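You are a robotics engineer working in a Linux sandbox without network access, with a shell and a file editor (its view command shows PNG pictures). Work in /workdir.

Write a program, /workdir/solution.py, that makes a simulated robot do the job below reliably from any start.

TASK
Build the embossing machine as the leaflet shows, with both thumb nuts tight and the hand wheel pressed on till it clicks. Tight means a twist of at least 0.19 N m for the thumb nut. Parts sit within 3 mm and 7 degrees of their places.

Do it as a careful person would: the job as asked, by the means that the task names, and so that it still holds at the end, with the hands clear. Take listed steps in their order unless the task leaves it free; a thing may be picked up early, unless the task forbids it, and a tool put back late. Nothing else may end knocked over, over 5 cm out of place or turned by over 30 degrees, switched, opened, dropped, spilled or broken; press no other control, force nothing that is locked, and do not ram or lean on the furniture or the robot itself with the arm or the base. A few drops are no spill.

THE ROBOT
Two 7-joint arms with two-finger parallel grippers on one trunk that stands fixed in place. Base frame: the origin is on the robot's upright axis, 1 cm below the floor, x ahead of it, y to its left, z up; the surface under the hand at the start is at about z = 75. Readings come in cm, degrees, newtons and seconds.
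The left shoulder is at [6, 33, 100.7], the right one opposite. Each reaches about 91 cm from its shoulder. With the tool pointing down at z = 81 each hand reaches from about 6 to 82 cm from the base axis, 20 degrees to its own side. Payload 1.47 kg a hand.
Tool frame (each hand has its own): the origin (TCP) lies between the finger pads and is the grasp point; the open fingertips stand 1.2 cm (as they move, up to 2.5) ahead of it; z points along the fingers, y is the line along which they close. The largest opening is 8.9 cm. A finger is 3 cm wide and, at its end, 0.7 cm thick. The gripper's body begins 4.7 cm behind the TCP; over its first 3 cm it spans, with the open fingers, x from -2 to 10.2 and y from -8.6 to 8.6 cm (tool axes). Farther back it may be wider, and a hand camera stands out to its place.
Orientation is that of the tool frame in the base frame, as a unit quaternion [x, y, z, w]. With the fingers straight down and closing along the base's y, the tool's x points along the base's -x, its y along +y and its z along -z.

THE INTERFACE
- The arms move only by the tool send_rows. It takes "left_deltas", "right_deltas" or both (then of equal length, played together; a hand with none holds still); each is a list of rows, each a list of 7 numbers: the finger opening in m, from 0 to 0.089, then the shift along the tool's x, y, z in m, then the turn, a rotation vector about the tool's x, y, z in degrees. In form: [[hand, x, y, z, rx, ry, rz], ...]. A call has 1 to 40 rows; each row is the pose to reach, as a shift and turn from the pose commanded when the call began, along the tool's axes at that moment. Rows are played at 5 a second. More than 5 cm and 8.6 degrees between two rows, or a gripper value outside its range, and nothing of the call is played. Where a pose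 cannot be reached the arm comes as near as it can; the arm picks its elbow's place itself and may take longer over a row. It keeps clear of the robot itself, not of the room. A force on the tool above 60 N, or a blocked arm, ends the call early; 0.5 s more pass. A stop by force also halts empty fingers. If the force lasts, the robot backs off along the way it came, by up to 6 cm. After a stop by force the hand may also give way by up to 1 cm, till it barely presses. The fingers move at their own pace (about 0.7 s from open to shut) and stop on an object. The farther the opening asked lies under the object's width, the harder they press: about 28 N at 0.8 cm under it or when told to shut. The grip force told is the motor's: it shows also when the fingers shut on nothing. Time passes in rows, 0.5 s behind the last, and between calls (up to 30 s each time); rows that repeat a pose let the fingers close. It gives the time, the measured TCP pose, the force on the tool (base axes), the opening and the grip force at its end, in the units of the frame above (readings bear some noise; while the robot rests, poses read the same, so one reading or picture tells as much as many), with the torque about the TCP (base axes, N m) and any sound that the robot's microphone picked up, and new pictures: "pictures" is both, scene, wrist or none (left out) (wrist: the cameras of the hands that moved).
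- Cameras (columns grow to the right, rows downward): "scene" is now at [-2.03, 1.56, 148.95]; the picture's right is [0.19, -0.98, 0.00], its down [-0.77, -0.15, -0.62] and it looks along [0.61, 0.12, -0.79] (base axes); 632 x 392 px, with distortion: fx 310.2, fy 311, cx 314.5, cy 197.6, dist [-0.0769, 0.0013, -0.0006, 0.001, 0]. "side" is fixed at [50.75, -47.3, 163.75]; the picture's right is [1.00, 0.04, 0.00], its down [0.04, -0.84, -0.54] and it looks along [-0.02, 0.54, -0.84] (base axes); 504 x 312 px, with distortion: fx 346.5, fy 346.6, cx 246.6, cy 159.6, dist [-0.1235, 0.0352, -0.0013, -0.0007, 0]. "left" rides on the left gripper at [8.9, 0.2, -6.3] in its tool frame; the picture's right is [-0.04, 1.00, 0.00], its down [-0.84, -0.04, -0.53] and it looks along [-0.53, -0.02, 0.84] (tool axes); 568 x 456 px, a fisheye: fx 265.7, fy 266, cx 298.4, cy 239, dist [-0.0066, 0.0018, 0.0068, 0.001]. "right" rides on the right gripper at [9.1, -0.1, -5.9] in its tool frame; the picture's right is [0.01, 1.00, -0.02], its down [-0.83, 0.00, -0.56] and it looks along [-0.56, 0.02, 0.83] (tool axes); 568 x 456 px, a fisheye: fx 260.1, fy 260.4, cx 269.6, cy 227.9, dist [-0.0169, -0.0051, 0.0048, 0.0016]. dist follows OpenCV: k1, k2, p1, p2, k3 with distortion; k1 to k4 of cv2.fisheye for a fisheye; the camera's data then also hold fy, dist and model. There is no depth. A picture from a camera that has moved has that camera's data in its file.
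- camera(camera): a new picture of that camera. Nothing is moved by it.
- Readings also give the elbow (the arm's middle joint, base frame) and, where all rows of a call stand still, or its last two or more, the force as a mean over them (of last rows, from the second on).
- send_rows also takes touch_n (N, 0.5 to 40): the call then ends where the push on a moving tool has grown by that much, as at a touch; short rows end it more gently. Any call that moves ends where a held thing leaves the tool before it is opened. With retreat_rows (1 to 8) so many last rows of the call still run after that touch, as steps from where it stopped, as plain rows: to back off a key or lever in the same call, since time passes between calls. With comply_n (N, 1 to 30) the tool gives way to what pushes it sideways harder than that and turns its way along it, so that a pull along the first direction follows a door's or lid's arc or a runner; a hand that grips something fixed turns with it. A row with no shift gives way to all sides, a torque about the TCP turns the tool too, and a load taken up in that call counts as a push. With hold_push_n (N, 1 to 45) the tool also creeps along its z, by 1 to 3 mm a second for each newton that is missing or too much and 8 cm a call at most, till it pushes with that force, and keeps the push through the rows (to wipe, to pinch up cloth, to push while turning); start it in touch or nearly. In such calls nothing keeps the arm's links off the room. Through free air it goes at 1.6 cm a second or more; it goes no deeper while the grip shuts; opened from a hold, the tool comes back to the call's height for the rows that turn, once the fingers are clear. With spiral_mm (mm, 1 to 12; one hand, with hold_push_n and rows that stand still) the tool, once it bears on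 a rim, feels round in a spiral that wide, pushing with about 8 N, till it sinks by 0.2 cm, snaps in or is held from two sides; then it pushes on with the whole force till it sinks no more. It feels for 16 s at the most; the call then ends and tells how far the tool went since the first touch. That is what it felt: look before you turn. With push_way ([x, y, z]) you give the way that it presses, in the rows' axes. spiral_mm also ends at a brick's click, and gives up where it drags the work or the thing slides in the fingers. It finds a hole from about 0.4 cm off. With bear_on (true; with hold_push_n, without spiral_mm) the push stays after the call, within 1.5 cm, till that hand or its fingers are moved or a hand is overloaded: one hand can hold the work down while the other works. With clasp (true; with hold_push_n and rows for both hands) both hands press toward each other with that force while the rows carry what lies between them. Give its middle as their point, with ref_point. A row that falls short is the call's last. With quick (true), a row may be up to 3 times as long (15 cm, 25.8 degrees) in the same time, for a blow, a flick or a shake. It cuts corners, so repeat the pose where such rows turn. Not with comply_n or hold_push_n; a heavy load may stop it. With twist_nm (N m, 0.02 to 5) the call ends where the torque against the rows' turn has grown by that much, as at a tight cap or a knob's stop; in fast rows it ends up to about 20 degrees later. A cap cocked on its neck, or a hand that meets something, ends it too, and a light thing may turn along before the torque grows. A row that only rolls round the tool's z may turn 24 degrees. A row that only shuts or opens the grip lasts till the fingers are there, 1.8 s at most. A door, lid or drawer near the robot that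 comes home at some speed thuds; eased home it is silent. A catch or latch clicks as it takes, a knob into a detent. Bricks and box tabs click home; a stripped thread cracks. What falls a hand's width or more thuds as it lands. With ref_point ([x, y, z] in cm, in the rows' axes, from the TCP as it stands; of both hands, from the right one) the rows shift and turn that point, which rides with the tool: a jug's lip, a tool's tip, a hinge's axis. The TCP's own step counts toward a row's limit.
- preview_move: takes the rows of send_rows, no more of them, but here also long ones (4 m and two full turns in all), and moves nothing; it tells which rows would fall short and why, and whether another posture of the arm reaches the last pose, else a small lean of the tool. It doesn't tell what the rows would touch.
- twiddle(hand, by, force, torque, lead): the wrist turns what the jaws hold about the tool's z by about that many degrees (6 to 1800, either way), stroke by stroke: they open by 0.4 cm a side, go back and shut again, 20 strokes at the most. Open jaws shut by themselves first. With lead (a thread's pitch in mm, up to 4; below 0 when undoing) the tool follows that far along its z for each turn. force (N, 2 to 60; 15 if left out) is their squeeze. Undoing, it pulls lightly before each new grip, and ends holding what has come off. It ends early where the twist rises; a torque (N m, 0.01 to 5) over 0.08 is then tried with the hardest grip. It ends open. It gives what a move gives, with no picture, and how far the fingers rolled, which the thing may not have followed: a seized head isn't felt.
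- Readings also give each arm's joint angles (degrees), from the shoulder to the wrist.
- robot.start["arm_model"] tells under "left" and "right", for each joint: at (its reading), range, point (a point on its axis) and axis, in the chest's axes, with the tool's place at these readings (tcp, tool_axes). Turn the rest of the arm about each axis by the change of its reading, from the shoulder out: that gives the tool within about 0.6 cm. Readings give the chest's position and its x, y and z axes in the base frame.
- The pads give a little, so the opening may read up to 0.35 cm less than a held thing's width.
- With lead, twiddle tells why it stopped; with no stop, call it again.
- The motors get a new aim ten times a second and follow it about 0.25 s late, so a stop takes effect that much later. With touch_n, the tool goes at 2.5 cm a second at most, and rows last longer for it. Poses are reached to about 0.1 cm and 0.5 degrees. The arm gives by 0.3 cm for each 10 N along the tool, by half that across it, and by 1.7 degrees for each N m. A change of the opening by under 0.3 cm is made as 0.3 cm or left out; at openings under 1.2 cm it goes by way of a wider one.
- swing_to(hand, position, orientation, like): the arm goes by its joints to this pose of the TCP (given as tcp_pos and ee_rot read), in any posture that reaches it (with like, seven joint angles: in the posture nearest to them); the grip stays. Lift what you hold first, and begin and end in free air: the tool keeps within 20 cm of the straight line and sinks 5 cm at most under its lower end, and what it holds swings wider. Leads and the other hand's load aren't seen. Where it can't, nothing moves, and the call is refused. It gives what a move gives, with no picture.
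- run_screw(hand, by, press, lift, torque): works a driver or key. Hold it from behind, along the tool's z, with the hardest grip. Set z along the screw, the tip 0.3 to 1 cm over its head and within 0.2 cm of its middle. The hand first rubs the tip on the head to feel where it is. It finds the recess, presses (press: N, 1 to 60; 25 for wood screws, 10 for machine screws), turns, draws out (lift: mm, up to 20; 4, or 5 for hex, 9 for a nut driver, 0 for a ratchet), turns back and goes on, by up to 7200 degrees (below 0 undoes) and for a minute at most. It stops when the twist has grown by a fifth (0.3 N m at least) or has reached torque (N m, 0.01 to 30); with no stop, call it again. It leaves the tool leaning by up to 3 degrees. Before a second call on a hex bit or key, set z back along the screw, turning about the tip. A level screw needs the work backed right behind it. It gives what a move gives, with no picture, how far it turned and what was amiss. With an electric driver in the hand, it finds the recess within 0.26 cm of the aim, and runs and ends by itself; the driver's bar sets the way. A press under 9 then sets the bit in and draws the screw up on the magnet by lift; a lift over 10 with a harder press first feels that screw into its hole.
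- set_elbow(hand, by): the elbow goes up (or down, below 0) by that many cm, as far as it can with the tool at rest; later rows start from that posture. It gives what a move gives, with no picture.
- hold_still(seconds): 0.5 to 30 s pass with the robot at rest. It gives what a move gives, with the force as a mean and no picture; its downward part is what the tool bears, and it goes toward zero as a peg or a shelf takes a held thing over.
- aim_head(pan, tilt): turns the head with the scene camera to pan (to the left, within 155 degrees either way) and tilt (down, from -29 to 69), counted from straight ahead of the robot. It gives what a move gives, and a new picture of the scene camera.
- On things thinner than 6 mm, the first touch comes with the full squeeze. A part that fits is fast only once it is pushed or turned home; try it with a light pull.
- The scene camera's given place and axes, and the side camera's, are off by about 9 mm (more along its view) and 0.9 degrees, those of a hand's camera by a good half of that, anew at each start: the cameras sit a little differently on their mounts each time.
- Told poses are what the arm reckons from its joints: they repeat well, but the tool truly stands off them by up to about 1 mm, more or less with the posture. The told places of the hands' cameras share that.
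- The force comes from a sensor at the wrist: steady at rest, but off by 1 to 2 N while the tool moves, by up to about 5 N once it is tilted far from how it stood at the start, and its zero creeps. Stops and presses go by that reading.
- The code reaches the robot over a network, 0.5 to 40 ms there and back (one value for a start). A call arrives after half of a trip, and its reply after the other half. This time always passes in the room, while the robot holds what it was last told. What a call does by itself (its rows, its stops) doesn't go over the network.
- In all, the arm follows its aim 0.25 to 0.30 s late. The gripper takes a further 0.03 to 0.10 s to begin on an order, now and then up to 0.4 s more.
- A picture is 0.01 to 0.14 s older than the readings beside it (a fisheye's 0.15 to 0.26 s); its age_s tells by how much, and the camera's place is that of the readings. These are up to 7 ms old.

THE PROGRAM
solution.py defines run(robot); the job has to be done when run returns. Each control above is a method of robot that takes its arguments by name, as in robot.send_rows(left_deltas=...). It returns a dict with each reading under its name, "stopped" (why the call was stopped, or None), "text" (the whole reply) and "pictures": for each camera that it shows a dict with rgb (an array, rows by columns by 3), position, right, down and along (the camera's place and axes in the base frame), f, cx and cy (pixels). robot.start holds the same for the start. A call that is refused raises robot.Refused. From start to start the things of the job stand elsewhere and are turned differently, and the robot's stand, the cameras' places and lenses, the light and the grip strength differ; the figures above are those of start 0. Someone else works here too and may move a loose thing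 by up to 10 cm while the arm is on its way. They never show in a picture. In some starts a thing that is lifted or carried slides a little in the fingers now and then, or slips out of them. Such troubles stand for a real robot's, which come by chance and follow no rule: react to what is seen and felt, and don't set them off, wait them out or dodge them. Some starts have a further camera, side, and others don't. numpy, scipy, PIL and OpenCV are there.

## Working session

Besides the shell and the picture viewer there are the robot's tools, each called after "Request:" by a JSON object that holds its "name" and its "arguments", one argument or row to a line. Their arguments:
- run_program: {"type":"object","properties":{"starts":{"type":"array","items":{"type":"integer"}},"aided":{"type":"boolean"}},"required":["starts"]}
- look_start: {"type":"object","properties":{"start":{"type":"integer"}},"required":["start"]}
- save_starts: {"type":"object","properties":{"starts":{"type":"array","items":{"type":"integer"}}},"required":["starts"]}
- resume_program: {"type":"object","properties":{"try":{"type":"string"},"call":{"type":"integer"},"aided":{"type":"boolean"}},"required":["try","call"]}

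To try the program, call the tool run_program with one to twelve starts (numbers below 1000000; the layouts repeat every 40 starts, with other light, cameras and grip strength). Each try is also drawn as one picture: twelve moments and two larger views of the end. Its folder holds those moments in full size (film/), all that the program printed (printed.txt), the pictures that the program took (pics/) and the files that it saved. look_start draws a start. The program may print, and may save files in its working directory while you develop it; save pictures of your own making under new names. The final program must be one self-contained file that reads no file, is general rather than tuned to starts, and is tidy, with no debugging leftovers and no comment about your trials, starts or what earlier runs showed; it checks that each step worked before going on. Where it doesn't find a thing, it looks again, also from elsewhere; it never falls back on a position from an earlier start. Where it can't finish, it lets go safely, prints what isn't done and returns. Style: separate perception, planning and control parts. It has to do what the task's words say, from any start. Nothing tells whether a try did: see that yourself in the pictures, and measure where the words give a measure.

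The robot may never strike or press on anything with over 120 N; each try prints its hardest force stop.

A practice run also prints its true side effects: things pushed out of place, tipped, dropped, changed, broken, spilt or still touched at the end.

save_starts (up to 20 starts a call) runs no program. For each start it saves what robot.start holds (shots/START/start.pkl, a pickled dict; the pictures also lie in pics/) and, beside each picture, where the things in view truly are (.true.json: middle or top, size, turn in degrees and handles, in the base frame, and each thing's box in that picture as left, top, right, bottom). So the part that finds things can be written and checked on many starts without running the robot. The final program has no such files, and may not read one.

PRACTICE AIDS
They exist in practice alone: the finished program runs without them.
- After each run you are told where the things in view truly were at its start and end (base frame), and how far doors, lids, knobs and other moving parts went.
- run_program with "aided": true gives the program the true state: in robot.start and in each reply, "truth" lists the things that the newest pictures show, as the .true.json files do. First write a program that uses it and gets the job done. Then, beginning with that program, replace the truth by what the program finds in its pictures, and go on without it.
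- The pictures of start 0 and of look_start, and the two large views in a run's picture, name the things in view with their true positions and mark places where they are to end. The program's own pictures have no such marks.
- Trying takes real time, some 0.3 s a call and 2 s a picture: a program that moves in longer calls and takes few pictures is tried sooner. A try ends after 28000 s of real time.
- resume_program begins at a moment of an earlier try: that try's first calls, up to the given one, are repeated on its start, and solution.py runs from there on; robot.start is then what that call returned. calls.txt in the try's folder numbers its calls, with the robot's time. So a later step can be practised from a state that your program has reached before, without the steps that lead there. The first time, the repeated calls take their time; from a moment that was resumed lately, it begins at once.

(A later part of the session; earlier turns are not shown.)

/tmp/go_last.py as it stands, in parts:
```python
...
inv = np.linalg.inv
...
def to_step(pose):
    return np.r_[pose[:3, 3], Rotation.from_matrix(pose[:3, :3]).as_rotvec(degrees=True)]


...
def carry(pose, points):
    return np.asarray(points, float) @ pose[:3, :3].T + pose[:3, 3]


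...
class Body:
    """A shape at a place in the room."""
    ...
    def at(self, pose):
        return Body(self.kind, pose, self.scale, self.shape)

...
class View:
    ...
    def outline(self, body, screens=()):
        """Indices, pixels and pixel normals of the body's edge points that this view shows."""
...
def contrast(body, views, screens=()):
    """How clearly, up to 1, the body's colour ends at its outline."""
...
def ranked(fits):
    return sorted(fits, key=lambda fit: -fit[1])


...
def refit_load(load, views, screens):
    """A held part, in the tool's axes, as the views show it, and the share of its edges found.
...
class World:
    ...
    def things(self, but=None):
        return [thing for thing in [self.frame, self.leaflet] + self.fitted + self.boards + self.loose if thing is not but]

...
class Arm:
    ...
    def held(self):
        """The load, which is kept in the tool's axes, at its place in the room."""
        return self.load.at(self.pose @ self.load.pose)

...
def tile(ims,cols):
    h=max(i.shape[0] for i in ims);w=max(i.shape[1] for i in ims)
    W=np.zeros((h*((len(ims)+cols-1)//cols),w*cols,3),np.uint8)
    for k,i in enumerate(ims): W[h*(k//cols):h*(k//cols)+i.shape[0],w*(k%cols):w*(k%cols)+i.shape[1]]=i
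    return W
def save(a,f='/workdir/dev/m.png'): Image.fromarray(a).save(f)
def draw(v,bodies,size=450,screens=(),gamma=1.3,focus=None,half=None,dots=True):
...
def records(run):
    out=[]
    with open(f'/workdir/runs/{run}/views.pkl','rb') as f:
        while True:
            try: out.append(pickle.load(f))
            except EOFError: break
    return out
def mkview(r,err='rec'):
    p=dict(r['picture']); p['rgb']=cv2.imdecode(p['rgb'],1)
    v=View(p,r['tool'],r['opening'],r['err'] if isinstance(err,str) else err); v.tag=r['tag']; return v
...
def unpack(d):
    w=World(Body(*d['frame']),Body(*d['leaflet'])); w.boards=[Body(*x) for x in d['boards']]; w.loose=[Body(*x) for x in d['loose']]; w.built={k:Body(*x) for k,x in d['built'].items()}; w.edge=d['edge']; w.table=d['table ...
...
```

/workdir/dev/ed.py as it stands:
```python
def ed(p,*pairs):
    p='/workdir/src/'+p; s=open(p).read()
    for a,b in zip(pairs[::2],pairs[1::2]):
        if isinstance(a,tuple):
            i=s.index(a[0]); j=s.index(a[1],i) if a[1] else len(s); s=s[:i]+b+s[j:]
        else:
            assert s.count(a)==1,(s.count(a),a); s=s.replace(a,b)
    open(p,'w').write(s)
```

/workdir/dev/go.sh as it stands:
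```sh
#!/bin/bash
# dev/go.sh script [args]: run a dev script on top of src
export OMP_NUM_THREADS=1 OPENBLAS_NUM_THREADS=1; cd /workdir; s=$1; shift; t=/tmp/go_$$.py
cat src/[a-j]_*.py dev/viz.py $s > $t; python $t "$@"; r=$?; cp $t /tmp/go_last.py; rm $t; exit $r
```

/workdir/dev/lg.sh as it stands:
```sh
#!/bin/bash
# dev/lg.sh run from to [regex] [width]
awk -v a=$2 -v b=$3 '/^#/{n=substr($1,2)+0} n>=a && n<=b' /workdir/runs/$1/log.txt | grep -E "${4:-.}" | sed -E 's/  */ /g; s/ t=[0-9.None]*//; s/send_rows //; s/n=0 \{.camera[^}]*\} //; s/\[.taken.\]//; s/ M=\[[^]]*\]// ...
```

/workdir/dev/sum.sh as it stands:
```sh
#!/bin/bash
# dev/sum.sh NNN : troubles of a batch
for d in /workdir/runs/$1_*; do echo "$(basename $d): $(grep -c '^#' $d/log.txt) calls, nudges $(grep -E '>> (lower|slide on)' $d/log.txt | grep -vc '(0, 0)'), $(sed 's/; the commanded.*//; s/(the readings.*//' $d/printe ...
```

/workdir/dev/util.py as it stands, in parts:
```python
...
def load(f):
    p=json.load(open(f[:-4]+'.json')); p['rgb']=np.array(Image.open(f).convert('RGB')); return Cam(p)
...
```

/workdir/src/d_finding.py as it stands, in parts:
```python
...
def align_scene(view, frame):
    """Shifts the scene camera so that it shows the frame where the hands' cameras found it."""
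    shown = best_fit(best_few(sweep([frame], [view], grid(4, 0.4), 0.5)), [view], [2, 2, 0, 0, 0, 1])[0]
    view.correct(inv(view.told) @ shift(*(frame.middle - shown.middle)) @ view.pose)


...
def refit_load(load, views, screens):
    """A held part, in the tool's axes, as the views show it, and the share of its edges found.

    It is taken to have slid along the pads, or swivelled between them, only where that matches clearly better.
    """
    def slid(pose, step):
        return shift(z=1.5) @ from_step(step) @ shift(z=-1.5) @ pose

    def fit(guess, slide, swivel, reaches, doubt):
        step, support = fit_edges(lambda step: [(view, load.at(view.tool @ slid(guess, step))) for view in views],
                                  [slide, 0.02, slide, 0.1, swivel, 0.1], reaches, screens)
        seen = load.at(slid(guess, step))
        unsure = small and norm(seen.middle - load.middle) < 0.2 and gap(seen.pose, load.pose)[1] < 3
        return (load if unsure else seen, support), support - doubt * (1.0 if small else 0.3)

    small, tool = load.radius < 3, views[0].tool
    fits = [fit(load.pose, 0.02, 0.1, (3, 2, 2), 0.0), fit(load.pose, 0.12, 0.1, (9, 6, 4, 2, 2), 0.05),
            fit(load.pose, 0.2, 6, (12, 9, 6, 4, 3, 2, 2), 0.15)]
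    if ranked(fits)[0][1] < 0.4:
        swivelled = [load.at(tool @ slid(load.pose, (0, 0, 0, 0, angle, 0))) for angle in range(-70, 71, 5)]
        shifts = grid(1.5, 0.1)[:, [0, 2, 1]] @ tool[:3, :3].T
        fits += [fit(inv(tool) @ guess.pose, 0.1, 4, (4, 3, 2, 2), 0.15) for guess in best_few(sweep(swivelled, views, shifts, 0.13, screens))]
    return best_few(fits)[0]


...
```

Request:
{"name": "run_program", "arguments": {
  "starts": [1,15,26,14],
  "aided": true
}}

```text
start 1: the program ran to its end; ended at 1452 s after 695 calls; force stops 0; side effects: none; picture: runs/025_start1/film.png
truly, at the start (base frame, cm): long roller middle [62.3, 38.9, 76.5], turned -1.0 degrees; short roller middle [68.4, 39.5, 76.5], turned -1.0 degrees; top bridge middle [77.5, 30.9, 75.9], turned 67.0 degrees; bearing block middle [66.1, -6.3, 75.5], turned -49.0 degrees; bearing block middle [67.0, -12.9, 75.5], turned 29.0 degrees; bearing block middle [65.7, -16.2, 75.5], turned 151.0 degrees; bearing block middle [68.6, -20.0, 75.5], turned -23.0 degrees; feed platform middle [81.3, -9.9, 76.4], turned 70.0 degrees; feed platform middle [77.9, -19.2, 76.4], turned -26.0 degrees; thumb nut middle [70.1, -16.8, 75.3], turned -66.0 degrees; thumb nut middle [84.3, -16.4, 75.3], turned -97.0 degrees; hand wheel middle [72.0, -10.1, 77.6], turned 91.0 degrees; roller board middle [69.4, 39.2, 75.1], turned -91.0 degrees; embosser frame middle [71.1, 9.0, 79.5], turned -118.0 degrees
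truly, at the end (base frame, cm): long roller middle [63.0, 5.7, 78.3], turned 6.0 degrees; short roller middle [63.0, 6.4, 81.0], turned 6.0 degrees; top bridge middle [63.1, 6.0, 84.6], turned -84.0 degrees; bearing block middle [62.5, 10.9, 79.7], turned 96.0 degrees; bearing block middle [63.5, 1.5, 82.4], turned -84.0 degrees; bearing block middle [62.5, 10.9, 82.4], turned 96.0 degrees; bearing block middle [63.5, 1.5, 79.7], turned -84.0 degrees; feed platform middle [58.0, 5.5, 77.5], turned -84.0 degrees; feed platform middle [68.0, 6.7, 77.5], turned -84.0 degrees; thumb nut middle [60.9, 11.0, 84.7], turned -93.0 degrees; thumb nut middle [65.1, 1.3, 84.7], turned 174.0 degrees; hand wheel middle [63.8, -1.9, 78.3], turned 10.0 degrees
The machine is built.

start 15: the program ran to its end; ended at 1459 s after 722 calls; force stops 0; side effects: none; picture: runs/025_start15/film.png
truly, at the start (base frame, cm): long roller middle [71.1, 8.0, 77.3], turned -39.0 degrees; short roller middle [76.3, 4.8, 77.3], turned -39.0 degrees; top bridge middle [82.7, -1.8, 77.3], turned 44.0 degrees; bearing block middle [54.6, -44.6, 76.3], turned -105.0 degrees; bearing block middle [57.8, -37.7, 75.7], turned 101.0 degrees; bearing block middle [74.5, -53.7, 75.7], turned -20.0 degrees; bearing block middle [62.2, -54.8, 76.3], turned -56.0 degrees; feed platform middle [69.3, -48.3, 77.2], turned -58.0 degrees; feed platform middle [68.6, -59.3, 77.2], turned 73.0 degrees; thumb nut middle [57.8, -54.5, 76.1], turned 21.0 degrees; thumb nut middle [54.6, -58.4, 76.1], turned 79.0 degrees; hand wheel middle [61.4, -46.0, 78.5], turned 76.0 degrees; fittings board middle [63.3, -51.9, 77.2], turned -104.0 degrees; embosser frame middle [69.8, -20.5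, 80.4], turned -52.0 degrees; roller board middle [77.0, 3.9, 75.9], turned -129.0 degrees
truly, at the end (base frame, cm): long roller middle [65.6, -19.6, 79.1], turned -161.0 degrees; short roller middle [65.4, -19.0, 81.9], turned -161.0 degrees; top bridge middle [65.5, -19.3, 85.5], turned -71.0 degrees; bearing block middle [63.9, -14.7, 80.5], turned 109.0 degrees; bearing block middle [63.9, -14.7, 83.3], turned 109.0 degrees; bearing block middle [67.0, -23.7, 80.5], turned -71.0 degrees; bearing block middle [67.0, -23.7, 83.3], turned -71.0 degrees; feed platform middle [60.6, -20.9, 78.4], turned -71.0 degrees; feed platform middle [70.2, -17.7, 78.4], turned -71.0 degrees; thumb nut middle [68.6, -23.5, 85.6], turned 174.0 degrees; thumb nut middle [62.3, -15.0, 85.6], turned 111.0 degrees; hand wheel middle [68.1, -26.9, 79.1], turned 20.0 degrees; fittings board middle [63.3, -51.9, 77.2], turned -104.0 degrees
top bridge: the part slipped out of the fingers
thumb nut at the gear end: the part has shifted too far in the fingers
The machine is built.

start 26: the program ran to its end; ended at 1480 s after 695 calls; force stops 0; side effects: none; picture: runs/025_start26/film.png
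truly, at the start (base frame, cm): long roller middle [73.3, 7.7, 76.1], turned 150.0 degrees; short roller middle [79.1, 5.3, 76.1], turned -30.0 degrees; top bridge middle [85.2, 0.6, 76.1], turned -127.0 degrees; bearing block middle [57.6, -34.4, 75.0], turned 43.0 degrees; bearing block middle [57.2, -41.6, 75.0], turned 10.0 degrees; bearing block middle [66.6, -45.2, 75.0], turned -161.0 degrees; bearing block middle [61.2, -51.6, 75.0], turned -79.0 degrees; feed platform middle [72.3, -40.5, 76.0], turned -86.0 degrees; feed platform middle [73.5, -53.0, 76.0], turned 55.0 degrees; thumb nut middle [58.8, -46.9, 74.8], turned 30.0 degrees; thumb nut middle [64.8, -54.0, 74.8], turned -112.0 degrees; hand wheel middle [63.2, -38.9, 77.3], turned 77.0 degrees; fittings board middle [65.4, -45.1, 76.0], turned -103.0 degrees
truly, at the end (base frame, cm): long roller middle [65.7, -20.7, 78.0], turned 30.0 degrees; short roller middle [65.3, -20.1, 81.0], turned 30.0 degrees; top bridge middle [65.5, -20.3, 84.8], turned 120.0 degrees; bearing block middle [67.9, -24.6, 79.5], turned -59.0 degrees; bearing block middle [62.9, -15.9, 79.5], turned 120.0 degrees; bearing block middle [67.9, -24.6, 82.4], turned -60.0 degrees; feed platform middle [70.2, -17.7, 77.2], turned -60.0 degrees; feed platform middle [60.8, -23.0, 77.2], turned 120.0 degrees; thumb nut middle [61.3, -16.5, 84.9], turned 173.0 degrees; thumb nut middle [69.6, -24.2, 84.9], turned -156.0 degrees; hand wheel middle [69.7, -27.8, 78.0], turned -150.0 degrees; fittings board middle [65.3, -45.3, 76.0], turned -103.0 degrees
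long roller: the long roller is not where it was
long roller: the long roller is not where it was
top bridge: the bridge is not where it was
The machine is built.

start 14: the program ran to its end; ended at 827 s after 242 calls; force stops 0; side effects: none; picture: runs/025_start14/film.png
truly, at the start (base frame, cm): long roller middle [49.0, 49.4, 77.0], turned 1.0 degrees; short roller middle [55.3, 50.2, 77.0], turned 1.0 degrees; top bridge middle [65.6, 52.3, 76.9], turned -125.0 degrees; bearing block middle [64.5, -6.6, 75.9], turned 57.0 degrees; bearing block middle [55.4, 3.3, 75.0], turned 16.0 degrees; bearing block middle [68.3, -9.7, 75.9], turned 102.0 degrees; bearing block middle [66.9, -12.8, 75.9], turned 0.0 degrees; feed platform middle [71.1, 3.1, 76.9], turned 99.0 degrees; feed platform middle [77.8, -2.7, 76.9], turned -127.0 degrees; thumb nut middle [70.0, -4.6, 75.7], turned -176.0 degrees; thumb nut middle [73.0, -8.2, 75.7], turned 134.0 degrees; hand wheel middle [64.2, 0.3, 78.1], turned 118.0 degrees; fittings board middle [69.6, -2.8, 76.9], turned -62.0 degrees; embosser frame middle [65.0, 22.3, 80.1], turned -52.0 degrees; roller board middle [56.4, 50.0, 75.5], turned -89.0 degrees
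truly, at the end (base frame, cm): long roller middle [52.7, 15.0, 78.8], turned 14.0 degrees; short roller middle [52.5, 15.7, 81.6], turned 14.0 degrees; top bridge middle [65.6, 52.3, 76.9], turned -126.0 degrees; bearing block middle [53.7, 10.7, 80.2], turned -74.0 degrees; bearing block middle [55.4, 3.3, 75.0], turned 16.0 degrees; bearing block middle [51.4, 20.3, 83.1], turned 103.0 degrees; bearing block middle [51.5, 20.3, 80.2], turned 103.0 degrees; feed platform middle [71.1, 3.1, 76.9], turned 99.0 degrees; feed platform middle [77.8, -2.7, 76.9], turned -127.0 degrees; thumb nut middle [70.0, -4.6, 75.7], turned -176.0 degrees; thumb nut middle [73.0, -8.2, 75.7], turned 134.0 degrees; hand wheel middle [64.2, 0.2, 78.1], turned 118.0 degrees; roller board middle [56.3, 50.0, 75.5], turned -89.0 degrees; embosser frame middle [52.6, 15.5, 80.1], turned -76.0 degrees
upper bearing block at the gear end: the part has shifted too far in the fingers
upper bearing block at the wheel end: there is no way to take the upper bearing block at the wheel end to its place
upper bearing block at the wheel end: there is no way to take the upper bearing block at the wheel end to its place
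upper bearing block at the wheel end: there is no way to take the upper bearing block at the wheel end to its place
upper bearing block at the wheel end: there is no way to take the upper bearing block at the wheel end to its place
upper bearing block at the wheel end: there is no way to take the upper bearing block at the wheel end to its place
upper bearing block at the wheel end: there is no way to take the upper bearing block at the wheel end to its place
upper bearing block at the wheel end: there is no way to take the upper bearing block at the wheel end to its place
upper bearing block at the wheel end: there is no way to take the upper bearing block at the wheel end to its place
Not done: upper bearing block at the wheel end, top bridge, thumb nut at the gear end, thumb nut at the wheel end, rear feed platform, front feed platform, hand wheel
```

```bash
cd /workdir && dev/sum.sh 025; grep -E ">> (board|found)" runs/025_*/log.txt | cut -c6-260; grep -E ">> (found block|sight block|=====|TROUBLE|load|tight)" runs/024_start14/log.txt | head -60 | cut -c1-200
```

```text
025_start1: 695 calls, nudges 0, The machine is built.|
025_start14: 242 calls, nudges 0, upper bearing block at the gear end: the part has shifted too far in the fingers|8 upper bearing block at the wheel end: there is no way to take the upper bearing block at the wheel end to its place|Not done: upper bearing block at the wheel end, top bridge, thumb nut at the gear end, thumb nut at the wheel end, rear feed platform, front feed platform, hand wheel|
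025_start15: 722 calls, nudges 0, top bridge: the part slipped out of the fingers|thumb nut at the gear end: the part has shifted too far in the fingers|The machine is built.|
025_start26: 695 calls, nudges 1, 2 long roller: the long roller is not where it was|top bridge: the bridge is not where it was|The machine is built.|
025_start1/log.txt:>> boards 0.63
025_start1/log.txt:>> board 0.46
025_start1/log.txt:>> found platform [(0.75, 0, [77.7, -19.3, 76.4]), (0.72, 0, [81.2, -10.0, 76.4])]
025_start1/log.txt:>> found wheel [(0.63, 2, [71.9, -10.1, 77.5])]
025_start1/log.txt:>> found block [(0.62, 0, [68.4, -20.1, 75.4]), (0.62, 0, [65.5, -16.3, 75.4]), (0.61, 0, [66.9, -13.0, 75.4]), (0.6, 0, [66.1, -6.4, 75.4])]
025_start1/log.txt:>> found nut [(0.59, 0, [84.1, -16.5, 75.2]), (0.52, 0, [70.0, -16.9, 75.2])]
025_start1/log.txt:>> board 0.45
025_start1/log.txt:>> found bridge [(0.76, 6, [77.5, 30.9, 75.8])]
025_start1/log.txt:>> found short roller [(0.59, 0, [68.4, 39.3, 76.5]), (0.56, 0, [62.3, 39.5, 76.5])]
025_start14/log.txt:>> boards 0.62
025_start14/log.txt:>> board 0.4
025_start14/log.txt:>> found platform [(0.76, 2, [71.1, 3.2, 76.7]), (0.72, 0, [77.8, -2.7, 76.9])]
025_start14/log.txt:>> found wheel [(0.6, 3, [64.1, 0.3, 77.9])]
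025_start14/log.txt:>> found block [(0.7, 1, [66.9, -12.8, 75.6]), (0.62, 3, [64.4, -6.6, 75.6]), (0.53, 0, [68.3, -9.7, 75.9]), (0.47, 90, [55.5, 3.4, 75.1])]
025_start14/log.txt:>> found nut [(0.54, 0, [70.0, -4.6, 75.7]), (0.5, 0, [73.0, -8.2, 75.7])]
025_start14/log.txt:>> board 0.39
025_start14/log.txt:>> found bridge [(0.79, 12, [65.6, 52.4, 76.9])]
025_start14/log.txt:>> found short roller [(0.54, 0, [49.1, 50.1, 77.0]), (0.51, 0, [55.3, 50.2, 77.0])]
025_start15/log.txt:>> boards 0.28
025_start15/log.txt:>> board 0.01
025_start15/log.txt:>> boards 0.32
025_start15/log.txt:>> board 0.02
025_start15/log.txt:>> boards 0.56
025_start15/log.txt:>> board 0.44
025_start15/log.txt:>> found platform [(0.89, 0, [69.3, -48.3, 77.3]), (0.79, 0, [68.6, -59.3, 77.3])]
025_start15/log.txt:>> found wheel [(0.57, 2, [61.4, -46.0, 78.5])]
025_start15/log.txt:>> found block [(0.69, 0, [74.5, -53.7, 75.8]), (0.68, 0, [57.8, -37.8, 75.8]), (0.66, 0, [62.2, -54.7, 76.4]), (0.58, 0, [54.7, -44.6, 76.4])]
025_start15/log.txt:>> found nut [(0.7, 0, [57.9, -54.4, 76.2]), (0.67, 0, [54.7, -58.3, 76.2])]
025_start15/log.txt:>> board 0.36
025_start15/log.txt:>> found bridge [(0.78, 0, [82.7, -1.8, 77.3])]
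025_start15/log.txt:>> found short roller [(0.52, 0, [76.3, 4.7, 77.4]), (0.51, 0, [71.6, 8.5, 77.5])]
025_start15/log.txt:>> found bridge [(0.76, 0, [82.6, -1.7, 77.4])]
025_start26/log.txt:>> boards 0.59
025_start26/log.txt:>> board 0.3
025_start26/log.txt:>> found platform [(0.7, 0, [73.4, -52.9, 76.1]), (0.67, 0, [72.3, -40.6, 76.1])]
025_start26/log.txt:>> found wheel [(0.69, 3, [63.2, -38.9, 77.3])]
025_start26/log.txt:>> found block [(0.62, 0, [61.3, -51.6, 75.1]), (0.58, 0, [57.2, -41.7, 75.1]), (0.56, 0, [57.6, -34.4, 75.1]), (0.52, 0, [66.6, -45.2, 75.1])]
025_start26/log.txt:>> found nut [(0.58, 0, [58.9, -46.9, 74.9]), (0.42, 0, [64.8, -54.0, 74.9])]
025_start26/log.txt:>> board 0.35
025_start26/log.txt:>> found bridge [(0.56, 41, [99.4, -7.0, 74.8])]
025_start26/log.txt:>> found short roller [(0.5, 0, [79.3, 5.4, 75.6]), (0.45, 0, [73.7, 8.4, 75.6])]
025_start26/log.txt:>> found long roller [(0.42, 0, [73.6, 8.1, 75.6])]
025_start26/log.txt:>> found long roller [(0.49, 0, [73.6, 8.4, 76.2])]
025_start26/log.txt:>> found bridge [(0.7, 0, [85.2, 0.5, 76.1])]
>> ===== long roller call 38 cpu 39
>> load 0.47 [-0.07  0.03  0.03 -0.    0.    0.02] true-est [ 0.07 -0.05  0.08] yaw 1.4 tilt 90
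>> load 0.51 [ 0.   -0.01 -0.    0.    0.02  0.02] true-est [ 0.09 -0.01  0.01] yaw 7.3 tilt 91
>> ===== long roller hover call 63 cpu 42
>> ===== lower bearing block at the gear end call 69 cpu 42
>> sight block 0.62 0.46 [-0.03  0.03 -0.22  0.24 -0.7   0.3 ] true-est [0.1  0.03 0.15] yaw -0.4 tilt 0
>> sight block 0.57 0.67 [ 0.   -0.01 -0.    0.    0.    0.2 ] true-est [0.1  0.02 0.15] yaw -0.6 tilt 0
>> load 0.73 [0. 0. 0. 0. 0. 0.] true-est [ 0.11 -0.03  0.12] yaw -0.6 tilt 1
>> load 0.5 [0. 0. 0. 0. 0. 0.] true-est [ 0.08 -0.05  0.16] yaw -0.6 tilt 0
>> ===== lower bearing block at the gear end hover call 87 cpu 44
>> ===== lower bearing block at the wheel end call 92 cpu 45
>> sight block 0.6 0.6 [-0.08 -0.13  0.    0.    0.   -2.94] true-est [-0.04  0.01 -0.07] yaw -0.2 tilt 0
>> sight block 0.68 0.72 [ 0.06 -0.01 -0.14 -0.55 -1.42 -0.92] true-est [-0.05 -0.02  0.07] yaw 0.7 tilt 0
>> load 0.54 [0. 0. 0. 0. 0. 0.] true-est [ 0.01 -0.05  0.02] yaw 1.5 tilt 1
>> load 0.48 [0. 0. 0. 0. 0. 0.] true-est [ 0.01 -0.05 -0.02] yaw 1.5 tilt 1
>> ===== lower bearing block at the wheel end hover call 107 cpu 46
>> ===== short roller call 112 cpu 47
>> load 0.47 [-0.    0.02  0.   -0.   -0.   -0.02] true-est [-0.04 -0.03  0.09] yaw 5.5 tilt 90
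>> load 0.49 [-0.01 -0.01  0.    0.   -0.01 -0.02] true-est [0.05 0.   0.1 ] yaw 13.6 tilt 91
>> ===== short roller hover call 129 cpu 49
>> ===== upper bearing block at the gear end call 134 cpu 49
>> sight block 0.74 0.69 [-0.09  0.03 -0.16 -0.57 -0.54 -0.69] true-est [-0.05 -0.02  0.1 ] yaw 0.5 tilt 0
>> sight block 0.75 0.79 [ 0.   -0.   -0.   -0.    0.   -0.47] true-est [-0.04 -0.02  0.1 ] yaw 0.9 tilt 0
>> load 0.71 [0. 0. 0. 0. 0. 0.] true-est [ 0.02 -0.03  0.14] yaw 2.4 tilt 1
>> load 0.56 [ 0.23 -0.   -0.01  0.   -8.91 -0.  ] true-est [ 0.03 -0.01  0.11] yaw 2.3 tilt 1
>> load 0.61 [ 0. -0.  0.  0. -0.  0.] true-est [ 0.01 -0.    0.19] yaw 2.4 tilt 10
>> ===== upper bearing block at the gear end hover call 154 cpu 51
>> ===== upper bearing block at the wheel end call 159 cpu 51
>> sight block 0.63 0.6 [ 0.   -0.16  0.01  0.5   0.   -0.  ] true-est [-0.02 -0.   -0.1 ] yaw -15.3 tilt 90
>> sight block 0.62 0.73 [ 0.   -0.    0.   -0.53  0.    0.  ] true-est [-0.02 -0.01 -0.1 ] yaw -15.8 tilt 90
>> load 0.77 [-0.  0.  0.  0.  0.  0.] true-est [-0.1   0.02 -0.08] yaw 0.1 tilt 160
>> sight block 0.52 0.57 [-0.28  0.18  0.    0.    0.   -0.9 ] true-est [ 0.1   0.06 -0.04] yaw -0.1 tilt 180
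>> sight block 0.51 0.54 [ 0.02 -0.04  0.    0.    0.    0.69] true-est [ 0.05  0.05 -0.04] yaw -0.8 tilt 180
>> load 0.75 [0. 0. 0. 0. 0. 0.] true-est [ 0.03  0.03 -0.08] yaw -1.6 tilt 180
>> load 0.83 [ 0.11 -0.01 -0.17  0.   -3.15 -0.01] true-est [-0.04 -0.03  0.07] yaw -1.6 tilt 180
>> load 0.85 [-0.  0. -0.  0. -0. -0.] true-est [-0.01 -0.05  0.07] yaw -1.6 tilt 177
>> ===== upper bearing block at the wheel end hover call 204 cpu 65
>> ===== top bridge call 209 cpu 65
>> load 0.73 [-0.08 -0.01  0.11 -0.01 -0.48  0.03] true-est [0.03 0.05 0.08] yaw 0.5 tilt 1
>> load 0.67 [-0.   -0.    0.01 -0.    0.01  0.01] true-est [ 0.03 -0.02  0.14] yaw -0.0 tilt 0
>> ===== top bridge hover call 229 cpu 67
>> ===== thumb nut at the gear end call 234 cpu 67
>> load 0.45 [ 0. -0.  0. -0.  0.  0.] true-est [-0.07 -0.11 -0.12] yaw 0.9 tilt 1
>> load 0.38 [ 0. -0.  0. -0.  0.  0.] true-est [-0.14 -0.07 -0.15] yaw 0.7 tilt 1
>> ===== thumb nut at the gear end hover call 253 cpu 69
>> ===== thumb nut at the wheel end call 334 cpu 70
>> TROUBLE the nut is not where it was
>> ===== thumb nut at the wheel end call 339 cpu 71
>> load 0.54 [0. 0. 0. 0. 0. 0.] true-est [-0.08 -0.01 -0.1 ] yaw 11.4 tilt 0
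>> load 0.61 [0. 0. 0. 0. 0. 0.] true-est [-0.12 -0.01 -0.11] yaw 11.9 tilt 1
>> ===== thumb nut at the wheel end hover call 362 cpu 74
>> TROUBLE the fingers missed the nut
>> ===== thumb nut at the wheel end call 381 cpu 74
>> TROUBLE the fingers missed the nut
>> ===== thumb nut at the wheel end call 416 cpu 77
>> ===== rear feed platform call 542 cpu 94
>> load 0.72 [-0.02  0.08  0.04  0.01  0.03  0.02] true-est [-0.   -0.09  0.05] yaw 0.2 tilt 1
>> load 0.73 [-0.01  0.    0.01  0.01  0.03  0.01] true-est [-0.02 -0.05  0.1 ] yaw -0.4 tilt 1
>> ===== rear feed platform hover call 560 cpu 96
>> ===== front feed platform call 565 cpu 97
```

```bash
cd /workdir && cat dev/viz.py dev/ov.py; ls runs/025_start14
```

```text
import json,glob,pickle,time,sys
from PIL import Image
np.set_printoptions(precision=3,suppress=True,linewidth=170)
def loadpic(f):
    p=json.load(open(f[:-4]+'.json')); p['rgb']=np.array(Image.open(f).convert('RGB')); return p
def tile(ims,cols):
    h=max(i.shape[0] for i in ims);w=max(i.shape[1] for i in ims)
    W=np.zeros((h*((len(ims)+cols-1)//cols),w*cols,3),np.uint8)
    for k,i in enumerate(ims): W[h*(k//cols):h*(k//cols)+i.shape[0],w*(k%cols):w*(k%cols)+i.shape[1]]=i
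    return W
def save(a,f='/workdir/dev/m.png'): Image.fromarray(a).save(f)
def draw(v,bodies,size=450,screens=(),gamma=1.3,focus=None,half=None,dots=True):
    outs=[v.outline(b,screens)[1] for b in bodies]
    if isinstance(focus,str): c=np.array(v.rgb.shape[1::-1])/2; h=c[0]
    elif focus is not None: c=v.pixels(np.asarray(focus,float)); h=half
    else:
        P=outs[0] if len(outs[0]) else np.array([[0,0],[568,456.]]); c=(P.min(0)+P.max(0))/2; h=half or np.ptp(P,axis=0).max()/2+10
    k=size/(2*h); sg=-1 if v.fisheye else 1
    M=np.array([[sg*k,0,size/2-sg*k*c[0]],[0,sg*k,size/2-sg*k*c[1]]])
    im=cv2.warpAffine((255*(v.rgb/255)**(1/gamma)).astype(np.uint8),M,(size,size),flags=cv2.INTER_CUBIC)
    for n,P in enumerate(outs if dots else []):
        for p in P@M[:,:2].T+M[:,2]:
            if k>1.5: cv2.circle(im,(int(p[0]*16),int(p[1]*16)),14,[(0,255,0),(255,0,0),(0,255,255),(255,255,0)][n%4],-1,cv2.LINE_AA,4)
            elif 0<=p[0]<size-1 and 0<=p[1]<size-1: im[int(p[1]+.5),int(p[0]+.5)]=[(0,255,0),(255,0,0),(0,255,255),(255,255,0)][n%4]
    return im
def truth(s):
    th={}
    for f in glob.glob(f'/workdir/shots/{s}/pics/*.true.json'):
        for t in json.load(open(f))['things']: th[(t['name'],tuple(t['centre']))]=t
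    return list(th.values())

def records(run):
    out=[]
    with open(f'/workdir/runs/{run}/views.pkl','rb') as f:
        while True:
            try: out.append(pickle.load(f))
            except EOFError: break
    return out
def mkview(r,err='rec'):
    p=dict(r['picture']); p['rgb']=cv2.imdecode(p['rgb'],1)
    v=View(p,r['tool'],r['opening'],r['err'] if isinstance(err,str) else err); v.tag=r['tag']; return v
def raw(r):
    im=cv2.imdecode(r['picture']['rgb'],1)
    return np.ascontiguousarray(im[::-1,::-1]) if r['tool'] is not None else im
def alltruth(R):
    T={}
    for r in R:
        for t in r['truth'] or []: T[(t['name'],tuple(t['centre']))]=t
    return list(T.values())
def named(T,n): return [t for t in T if t['name']==n]
SETS=[r.split('/')[-1] for r in sorted(glob.glob('/workdir/runs/01[01]_*'))]
def dataset(run):
    R=records(run); T=alltruth(R); have={t['name'] for t in T}; T+=[t for t in truth(int(run.split('start')[1])%40) if t['name'] not in have]
    E,F,s=pickle.load(open('/workdir/dev/cal5.pkl','rb'))[run]
    V=[mkview(r,None if r['tool'] is None else E[r['tag']=='right']) for r in R]
    return V,T,Body('frame',F,s)
def tbody(t,kind,s=1.): return Body(kind,shift(*t['centre'][:2],t['foot_top_z'][0])@turn('z',t['yaw']),s)
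NM={'platform':'feed platform','bridge':'top bridge','wheel':'hand wheel','nut':'thumb nut','block':'bearing block','frame':'embosser frame'}
def pack(w):
    b=lambda x:(x.kind,x.pose,x.scale)
    return dict(frame=b(w.frame),leaflet=b(w.leaflet),boards=[b(x) for x in w.boards],loose=[b(x) for x in w.loose],built={k:b(x) for k,x in w.built.items()},edge=w.edge,table=w.table)
def unpack(d):
    w=World(Body(*d['frame']),Body(*d['leaflet'])); w.boards=[Body(*x) for x in d['boards']]; w.loose=[Body(*x) for x in d['loose']]; w.built={k:Body(*x) for k,x in d['built'].items()}; w.edge=d['edge']; w.table=d['table']; return w
def reaches_of(n):
    s=pickle.load(open(f'/workdir/shots/{n%40}/start.pkl','rb')); chest=shift(*s['chest position']); chest[:3,:3]=np.array(s['chest axes']).T
    return {k:Reach(s['arm_model'][k],chest) for k in ('left','right')}
def topview(w,P,g=None,k=4):
    im=np.full((100*k//2+60,130*k,3),255,np.uint8); px=lambda p:(int((65-p[1])*k),int((98-p[0])*k))
    for b in w.things()+([w.frame.at(g)] if g is not None else []):
        for s in b.shape.solids:
            c=cv2.convexHull(np.array([px(p) for p in carry(b.placement,s)])); cv2.polylines(im,[c],True,(255,0,0) if g is not None and b.pose is g else (0,0,0),1)
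    p,n=w.edge; t=np.array([-n[1],n[0],0]); cv2.line(im,px(p-70*t),px(p+70*t),(0,150,0),1)
    for r in P.reaches.values():
        for h,col in((3,(0,0,255)),(16,(0,200,255))):
            R=max(d for d in np.arange(50,80,.25) if r.slack(shift(r.shoulder[0]+d,r.shoulder[1],w.table+h)@TOOL_DOWN)>.8); cv2.circle(im,px(r.shoulder),int(R*k),col,1)
    return im
note=lambda *a: print(">>",*a) if "-v" in sys.argv else None
# dev/go.sh dev/ov.py run idx [cols size]: logged views with the state known at the next view drawn in
R=records(sys.argv[1]); idx=eval(sys.argv[2]); cols=int(sys.argv[3]) if len(sys.argv)>3 else 3; size=int(sys.argv[4]) if len(sys.argv)>4 else 560; ims=[]
for i in idx:
    v=mkview(R[i]); st=R[i]['state']; bs=[]
    if st:
        w=unpack(st); bs=w.things()
        if v.tool is not None and st['arms'][v.tag]['load']: l=Body(*st['arms'][v.tag]['load']); bs=[l.at(v.tool@l.pose)]+bs
    im=np.ascontiguousarray(draw(v,bs,size,focus='all',dots=len(sys.argv)<6)[size//10:-size//10]); cv2.putText(im,str(i),(5,20),0,.7,(0,255,0),2); ims.append(im)
save(tile(ims,cols))
calls.txt
film
film.png
log.txt
pics
printed.txt
solution.py
state_112.pkl
state_117.pkl
state_134.pkl
state_139.pkl
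state_153.pkl
state_200.pkl
state_205.pkl
state_210.pkl
state_214.pkl
state_218.pkl
state_222.pkl
state_226.pkl
state_231.pkl
state_236.pkl
state_241.pkl
state_41.pkl
state_66.pkl
state_72.pkl
state_89.pkl
state_94.pkl
views.pkl
```

```bash
cd /workdir && dev/lg.sh 025_start14 139 200 ">>" 170; echo; grep -n -B14 "TROUBLE the part has shifted" runs/025_start15/log.txt | sed -E 's/  */ /g; s/ t=[0-9.None]*//; s/send_rows //; s/ M=\[[^]]*\]//; s/ q=.*//' | cut -c1-200; grep -E "aim_head|camera" runs/025_start15/log.txt | head -30 | cut -c1-100
```

```text
>> frame 0.77 [0.03 0.03 0.01 0. 0. 0.02] e [-0.03 -0.02 0.03] yaw 0.5 tilt 0
>> sits 0.67 [-0.12 -0.05 0.04] [ 0.25 1.63 -0.12] e [-0.15 -0.1 -0.06] yaw 0.5 tilt 90
>> ===== upper bearing block at the gear end call 139 cpu 47
>> sight block 0.7 0.79 [-0.12 -0.03 -0. 0. 0. 1.14] e [-0.12 -0.04 0.03] yaw 1.4 tilt 0
>> sight block 0.65 0.68 [ 0. -0. 0. 0. 0. -0.33] e [-0.12 -0.05 0.03] yaw 1.8 tilt 0
>> load 0.74 [ 0.29 -0. -0.46 -0. 24.98 -0. ] e [ 0.59 -0.1 0.52] yaw 1.9 tilt 1
>> frame 0.82 [0.01 0.02 0.03 0. 0. 0.02] e [-0.05 -0.05 -0. ] yaw 0.5 tilt 0
>> TROUBLE the part has shifted too far in the fingers
>> ===== upper bearing block at the gear end call 153 cpu 49
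>> load 0.53 [-0. 0. 0. 0. 0. -0.] e [-0.09 -0.37 0.79] yaw 24.7 tilt 65
>> frame 0.81 [ 0.03 0.02 -0.03 0. 0. 0.08] e [-0.08 -0.06 0.03] yaw 0.4 tilt 0
>> sits 0.0 [ 0.1 0. -0.24] [ 0.9 -0.71 -1.74] e [-0.06 -0. -2.89] yaw -0.6 tilt 0
>> sight block 0.57 0.75 [-0. -0.08 0.46 -3.55 0. -0. ] e [-0.06 0.02 -0.05] yaw -35.2 tilt 90
>> sight block 0.5 0.73 [ 0. 0.02 -0.19 -0.74 0. -0. ] e [-0.12 -0.17 -0.05] yaw -35.9 tilt 90
>> load 0.61 [0. 0. 0. 0. 0. 0.] e [-0.09 -0.03 0.14] yaw -0.1 tilt 20
>> sight block 0.62 0.62 [-0.42 0.11 -0. -0. 0. 0.51] e [ 0. -0.03 0. ] yaw 0.3 tilt 0
>> sight block 0.56 0.5 [ 0. 0. 0. -0. 0. 0.41] e [ 0. -0.03 0. ] yaw -0.1 tilt 0
>> load 0.47 [0. 0. 0. 0. 0. 0.] e [-0.02 -0.01 0.05] yaw -0.7 tilt 0
>> frame 0.74 [-0.04 -0.06 -0.03 0. 0. -0.05] e [-0.04 -0.01 0.05] yaw 0.4 tilt 0
>> load 0.56 [0. 0. 0. 0. 0. 0.] e [0.01 0.01 0.01] yaw -0.3 tilt 0
>> frame 0.79 [ 0. -0.04 -0.02 0. 0. -0.03] e [-0.04 0.03 0.07] yaw 0.5 tilt 0
>> ===== upper bearing block at the gear end hover call 200 cpu 66

409-#297 camera right n=0 {'camera': 'right'} view 87 ['taken']
410->> sight nut 0.7 0.73 [-0.01 0.04 -0. 1.01 0.37 12.81] true-est [ 0.05 -0.04 0.06] yaw -43.5 tilt 0
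411-#298 right n=12 {'touch_n': 4.0} p=[54.75, -58.45, 78.47] F=[0.45, 0.09, -0.23] w=3.76/0.1
412-#299 right n=5 {'touch_n': 4.0} p=[54.66, -58.4, 78.18] F=[0.3, 0.02, -0.17] w=3.76/0.1
413-#300 right n=2 {} p=[54.67, -58.4, 78.18] F=[0.36, 0.02, -0.11] w=2.56/27.3
414-#301 right n=7 {'touch_n': 12.0} p=[54.66, -58.38, 80.7] F=[0.1, 0.0, -0.4] w=2.56/27.2
415-#302 right n=30 {} p=[59.74, -17.5, 91.85] F=[0.06, 0.09, -0.57] w=2.56/27.2
416-#303 camera right n=0 {'camera': 'right'} view 88 ['taken']
417->> load 0.48 [0. 0. 0. 0. 0. 0.] true-est [ 0.1 -0. -0.02] yaw -43.2 tilt 4
418->> frame 0.8 [-0.03 -0.02 -0. 0. 0. 0.12] true-est [ 0.05 0.03 -0.05] yaw -0.4 tilt 0
419-#304 right n=5 {} p=[59.6, -17.65, 89.52] F=[0.31, -0.2, -0.65] w=2.56/27.7
420-#305 camera right n=0 {'camera': 'right'} view 89 ['taken']
421->> load 0.61 [-0.51 0.51 0.11 37.37 37.37 0. ] true-est [0.26 0.04 0.18] yaw 32.9 tilt 3
422->> frame 0.81 [ 0.02 -0.01 -0.01 0. 0. -0.04] true-est [ 0.03 0.03 -0.04] yaw -0.4 tilt 0
423:>> TROUBLE the part has shifted too far in the fingers
#4 t=10.4 aim_head right n=0 {'pan': 0.0, 'tilt': 47.0} p=[31.97, -42.0, 104.01] F=[0.0, -0.2, 0.1] 
#6 t=None camera left n=0 {'camera': 'left'} view 1 ['taken']
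#9 t=None camera left n=0 {'camera': 'left'} view 2 ['taken']
#12 t=None camera left n=0 {'camera': 'left'} view 3 ['taken']
#16 t=None camera right n=0 {'camera': 'right'} view 4 ['taken']
#18 t=None camera right n=0 {'camera': 'right'} view 5 ['taken']
#21 t=None camera right n=0 {'camera': 'right'} view 6 ['taken']
#23 t=69.5 aim_head right n=0 {'pan': -16.33, 'tilt': 47.0} p=[31.95, -41.93, 103.92] F=[-0.1, -0.1,
#25 t=None camera right n=0 {'camera': 'right'} view 8 ['taken']
#27 t=None camera right n=0 {'camera': 'right'} view 9 ['taken']
#29 t=None camera right n=0 {'camera': 'right'} view 10 ['taken']
#31 t=94.0 aim_head right n=0 {'pan': -4.33, 'tilt': 47.0} p=[32.0, -41.94, 103.69] F=[-0.2, 0.0, 0.
#34 t=None camera left n=0 {'camera': 'left'} view 12 ['taken']
#36 t=None camera left n=0 {'camera': 'left'} view 13 ['taken']
#38 t=None camera left n=0 {'camera': 'left'} view 14 ['taken']
#41 t=122.9 aim_head right n=0 {'pan': -28.33, 'tilt': 47.0} p=[32.0, -42.02, 103.7] F=[0.0, 0.0, 0.
#43 t=None camera right n=0 {'camera': 'right'} view 16 ['taken']
#45 t=None camera right n=0 {'camera': 'right'} view 17 ['taken']
#47 t=None camera right n=0 {'camera': 'right'} view 18 ['taken']
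#51 t=None camera left n=0 {'camera': 'left'} view 19 ['taken']
#53 t=None camera left n=0 {'camera': 'left'} view 20 ['taken']
#56 t=None camera left n=0 {'camera': 'left'} view 21 ['taken']
#60 t=None camera right n=0 {'camera': 'right'} view 22 ['taken']
#68 t=None camera right n=0 {'camera': 'right'} view 23 ['taken']
#71 t=None camera right n=0 {'camera': 'right'} view 24 ['taken']
#74 t=None camera right n=0 {'camera': 'right'} view 25 ['taken']
#76 t=None camera right n=0 {'camera': 'right'} view 26 ['taken']
#83 t=None camera right n=0 {'camera': 'right'} view 27 ['taken']
#85 t=None camera right n=0 {'camera': 'right'} view 28 ['taken']
#92 t=None camera right n=0 {'camera': 'right'} view 29 ['taken']
```

```bash
cd /workdir && grep -B1 "load 0.74 \[ 0.29" runs/025_start14/log.txt | cut -c1-100; cat > /tmp/a.py <<'E'
ims=[]
for run,i in (('025_start14',int(sys.argv[1])),('025_start15',89)):
    R=records(run); r=R[i]; v=mkview(r); st=r['state']; w=unpack(st); l=Body(*st['arms'][v.tag]['load'])
    v.riders.append(l.at(v.tool@l.pose))
    seen,sup=refit_load(l,[v],w.things()); print(sup,to_step(inv(l.pose)@seen.pose))
    for b in (l,seen):
        B=b.at(v.tool@b.pose); print(len(v.outline(B,w.things())[0]),contrast(B,[v],w.things()))
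        ims.append(draw(v,[B],400,w.things(),focus=carry(v.tool,l.middle),half=70))
    ims.append(draw(v,[B],400,w.things(),focus=carry(v.tool,l.middle),half=70,dots=False))
save(tile(ims,3))
E
n=$(grep -B1 "load 0.74 \[ 0.29" runs/025_start14/log.txt | head -1 | sed 's/.*view \([0-9]*\).*/\1/'); dev/go.sh /tmp/a.py $n
```

```text
#153 t=None camera right n=0 {'camera': 'right'} view 43 ['taken']
>> load 0.74 [ 0.29 -0.   -0.46 -0.   24.98 -0.  ] true-est [ 0.59 -0.1   0.52] yaw 1.9 tilt 1
0.7361111111111112 [ 0.287 -0.003 -0.463 -0.002 24.979 -0.003]
128 0.9473651885986328
86 0.9848567607790925
0.6050768133365747 [-0.514  0.514  0.11  37.372 37.372  0.001]
133 0.793644905090332
99 0.8831461136599621
```

View /workdir/dev/m.png

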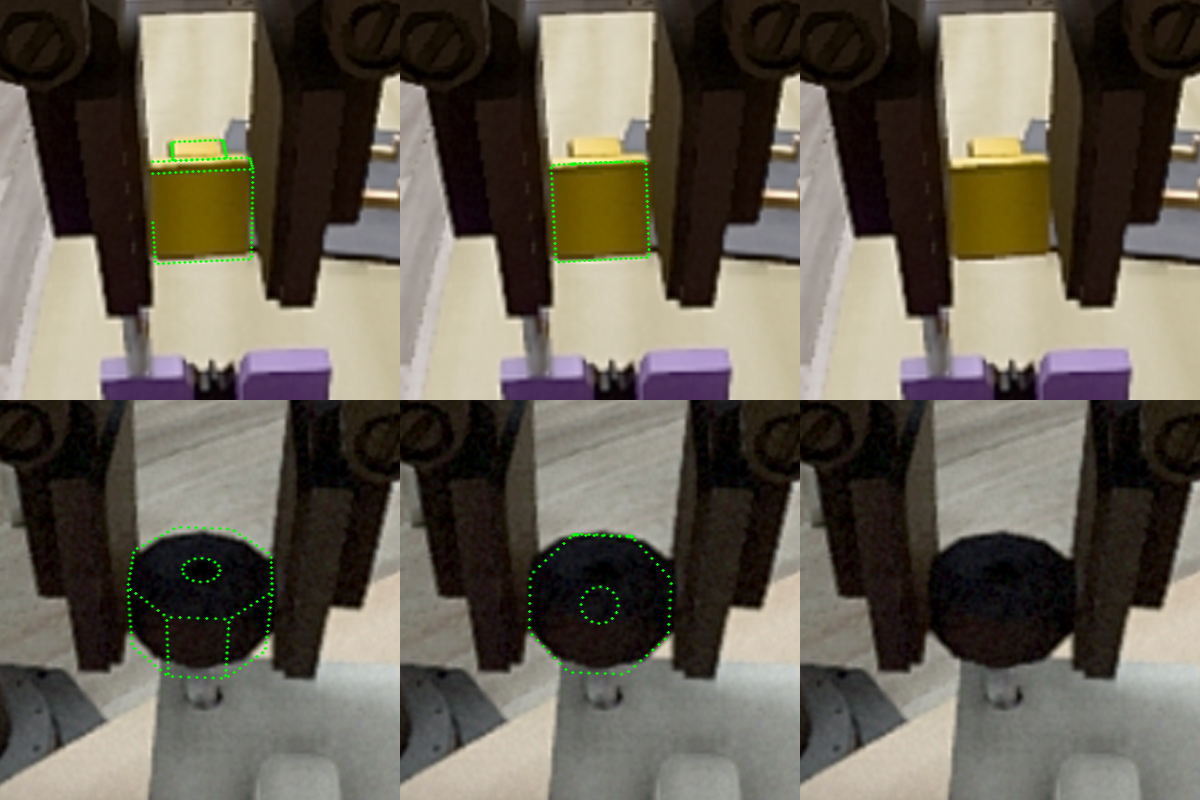

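```bash
cd /workdir && PYTHONPATH=dev python - <<'E'
from ed import ed
ed('src/d_finding.py','''        seen = load.at(slid(guess, step))
''','''        seen = load.at(slid(guess, step))
        support *= min(1.0, edges_shown(seen) / max(edges_shown(load), 1))
''','''    def fit(guess, slide, swivel, reaches, doubt):''','''    def edges_shown(held):
        return len(views[0].outline(held.at(tool @ held.pose), screens)[0])

    def fit(guess, slide, swivel, reaches, doubt):''','if ranked(fits)[0][1] < 0.4:','if ranked(fits)[0][1] < 0.25:')
E
dev/go.sh /tmp/a.py 43; cat > /tmp/b.py <<'E'
R=records('025_start15'); ims=[]
for i,j in ((7,8),(11,12),(15,16)):
    v=mkview(R[i]); w=unpack(R[j]['state']); align_scene(v,w.frame)
    ims.append(draw(v,w.things(),630,focus='all')[110:-110])
R=records('025_start26')
for i in (11,12,13):
    v=mkview(R[i]); w=unpack(R[14]['state'])
    ims.append(draw(v,w.things(),630,focus='all')[60:-60])
save(np.vstack([tile(ims[:3],3),tile(ims[3:],3)]))
E
dev/go.sh /tmp/b.py
```

```text
0.7361111111111112 [ 0.287 -0.003 -0.463 -0.002 24.979 -0.003]
128 0.9473651885986328
86 0.9848567607790925
0.6050768133365747 [-0.514  0.514  0.11  37.372 37.372  0.001]
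133 0.793644905090332
99 0.8831461136599621Traceback (most recent call last):
  File "<stdin>", line 2, in <module>
  File "/workdir/dev/ed.py", line 2, in ed
    p='/workdir/src/'+p; s=open(p).read()
                           ~~~~^^^
FileNotFoundError: [Errno 2] No such file or directory: '/workdir/src/src/d_finding.py'
```

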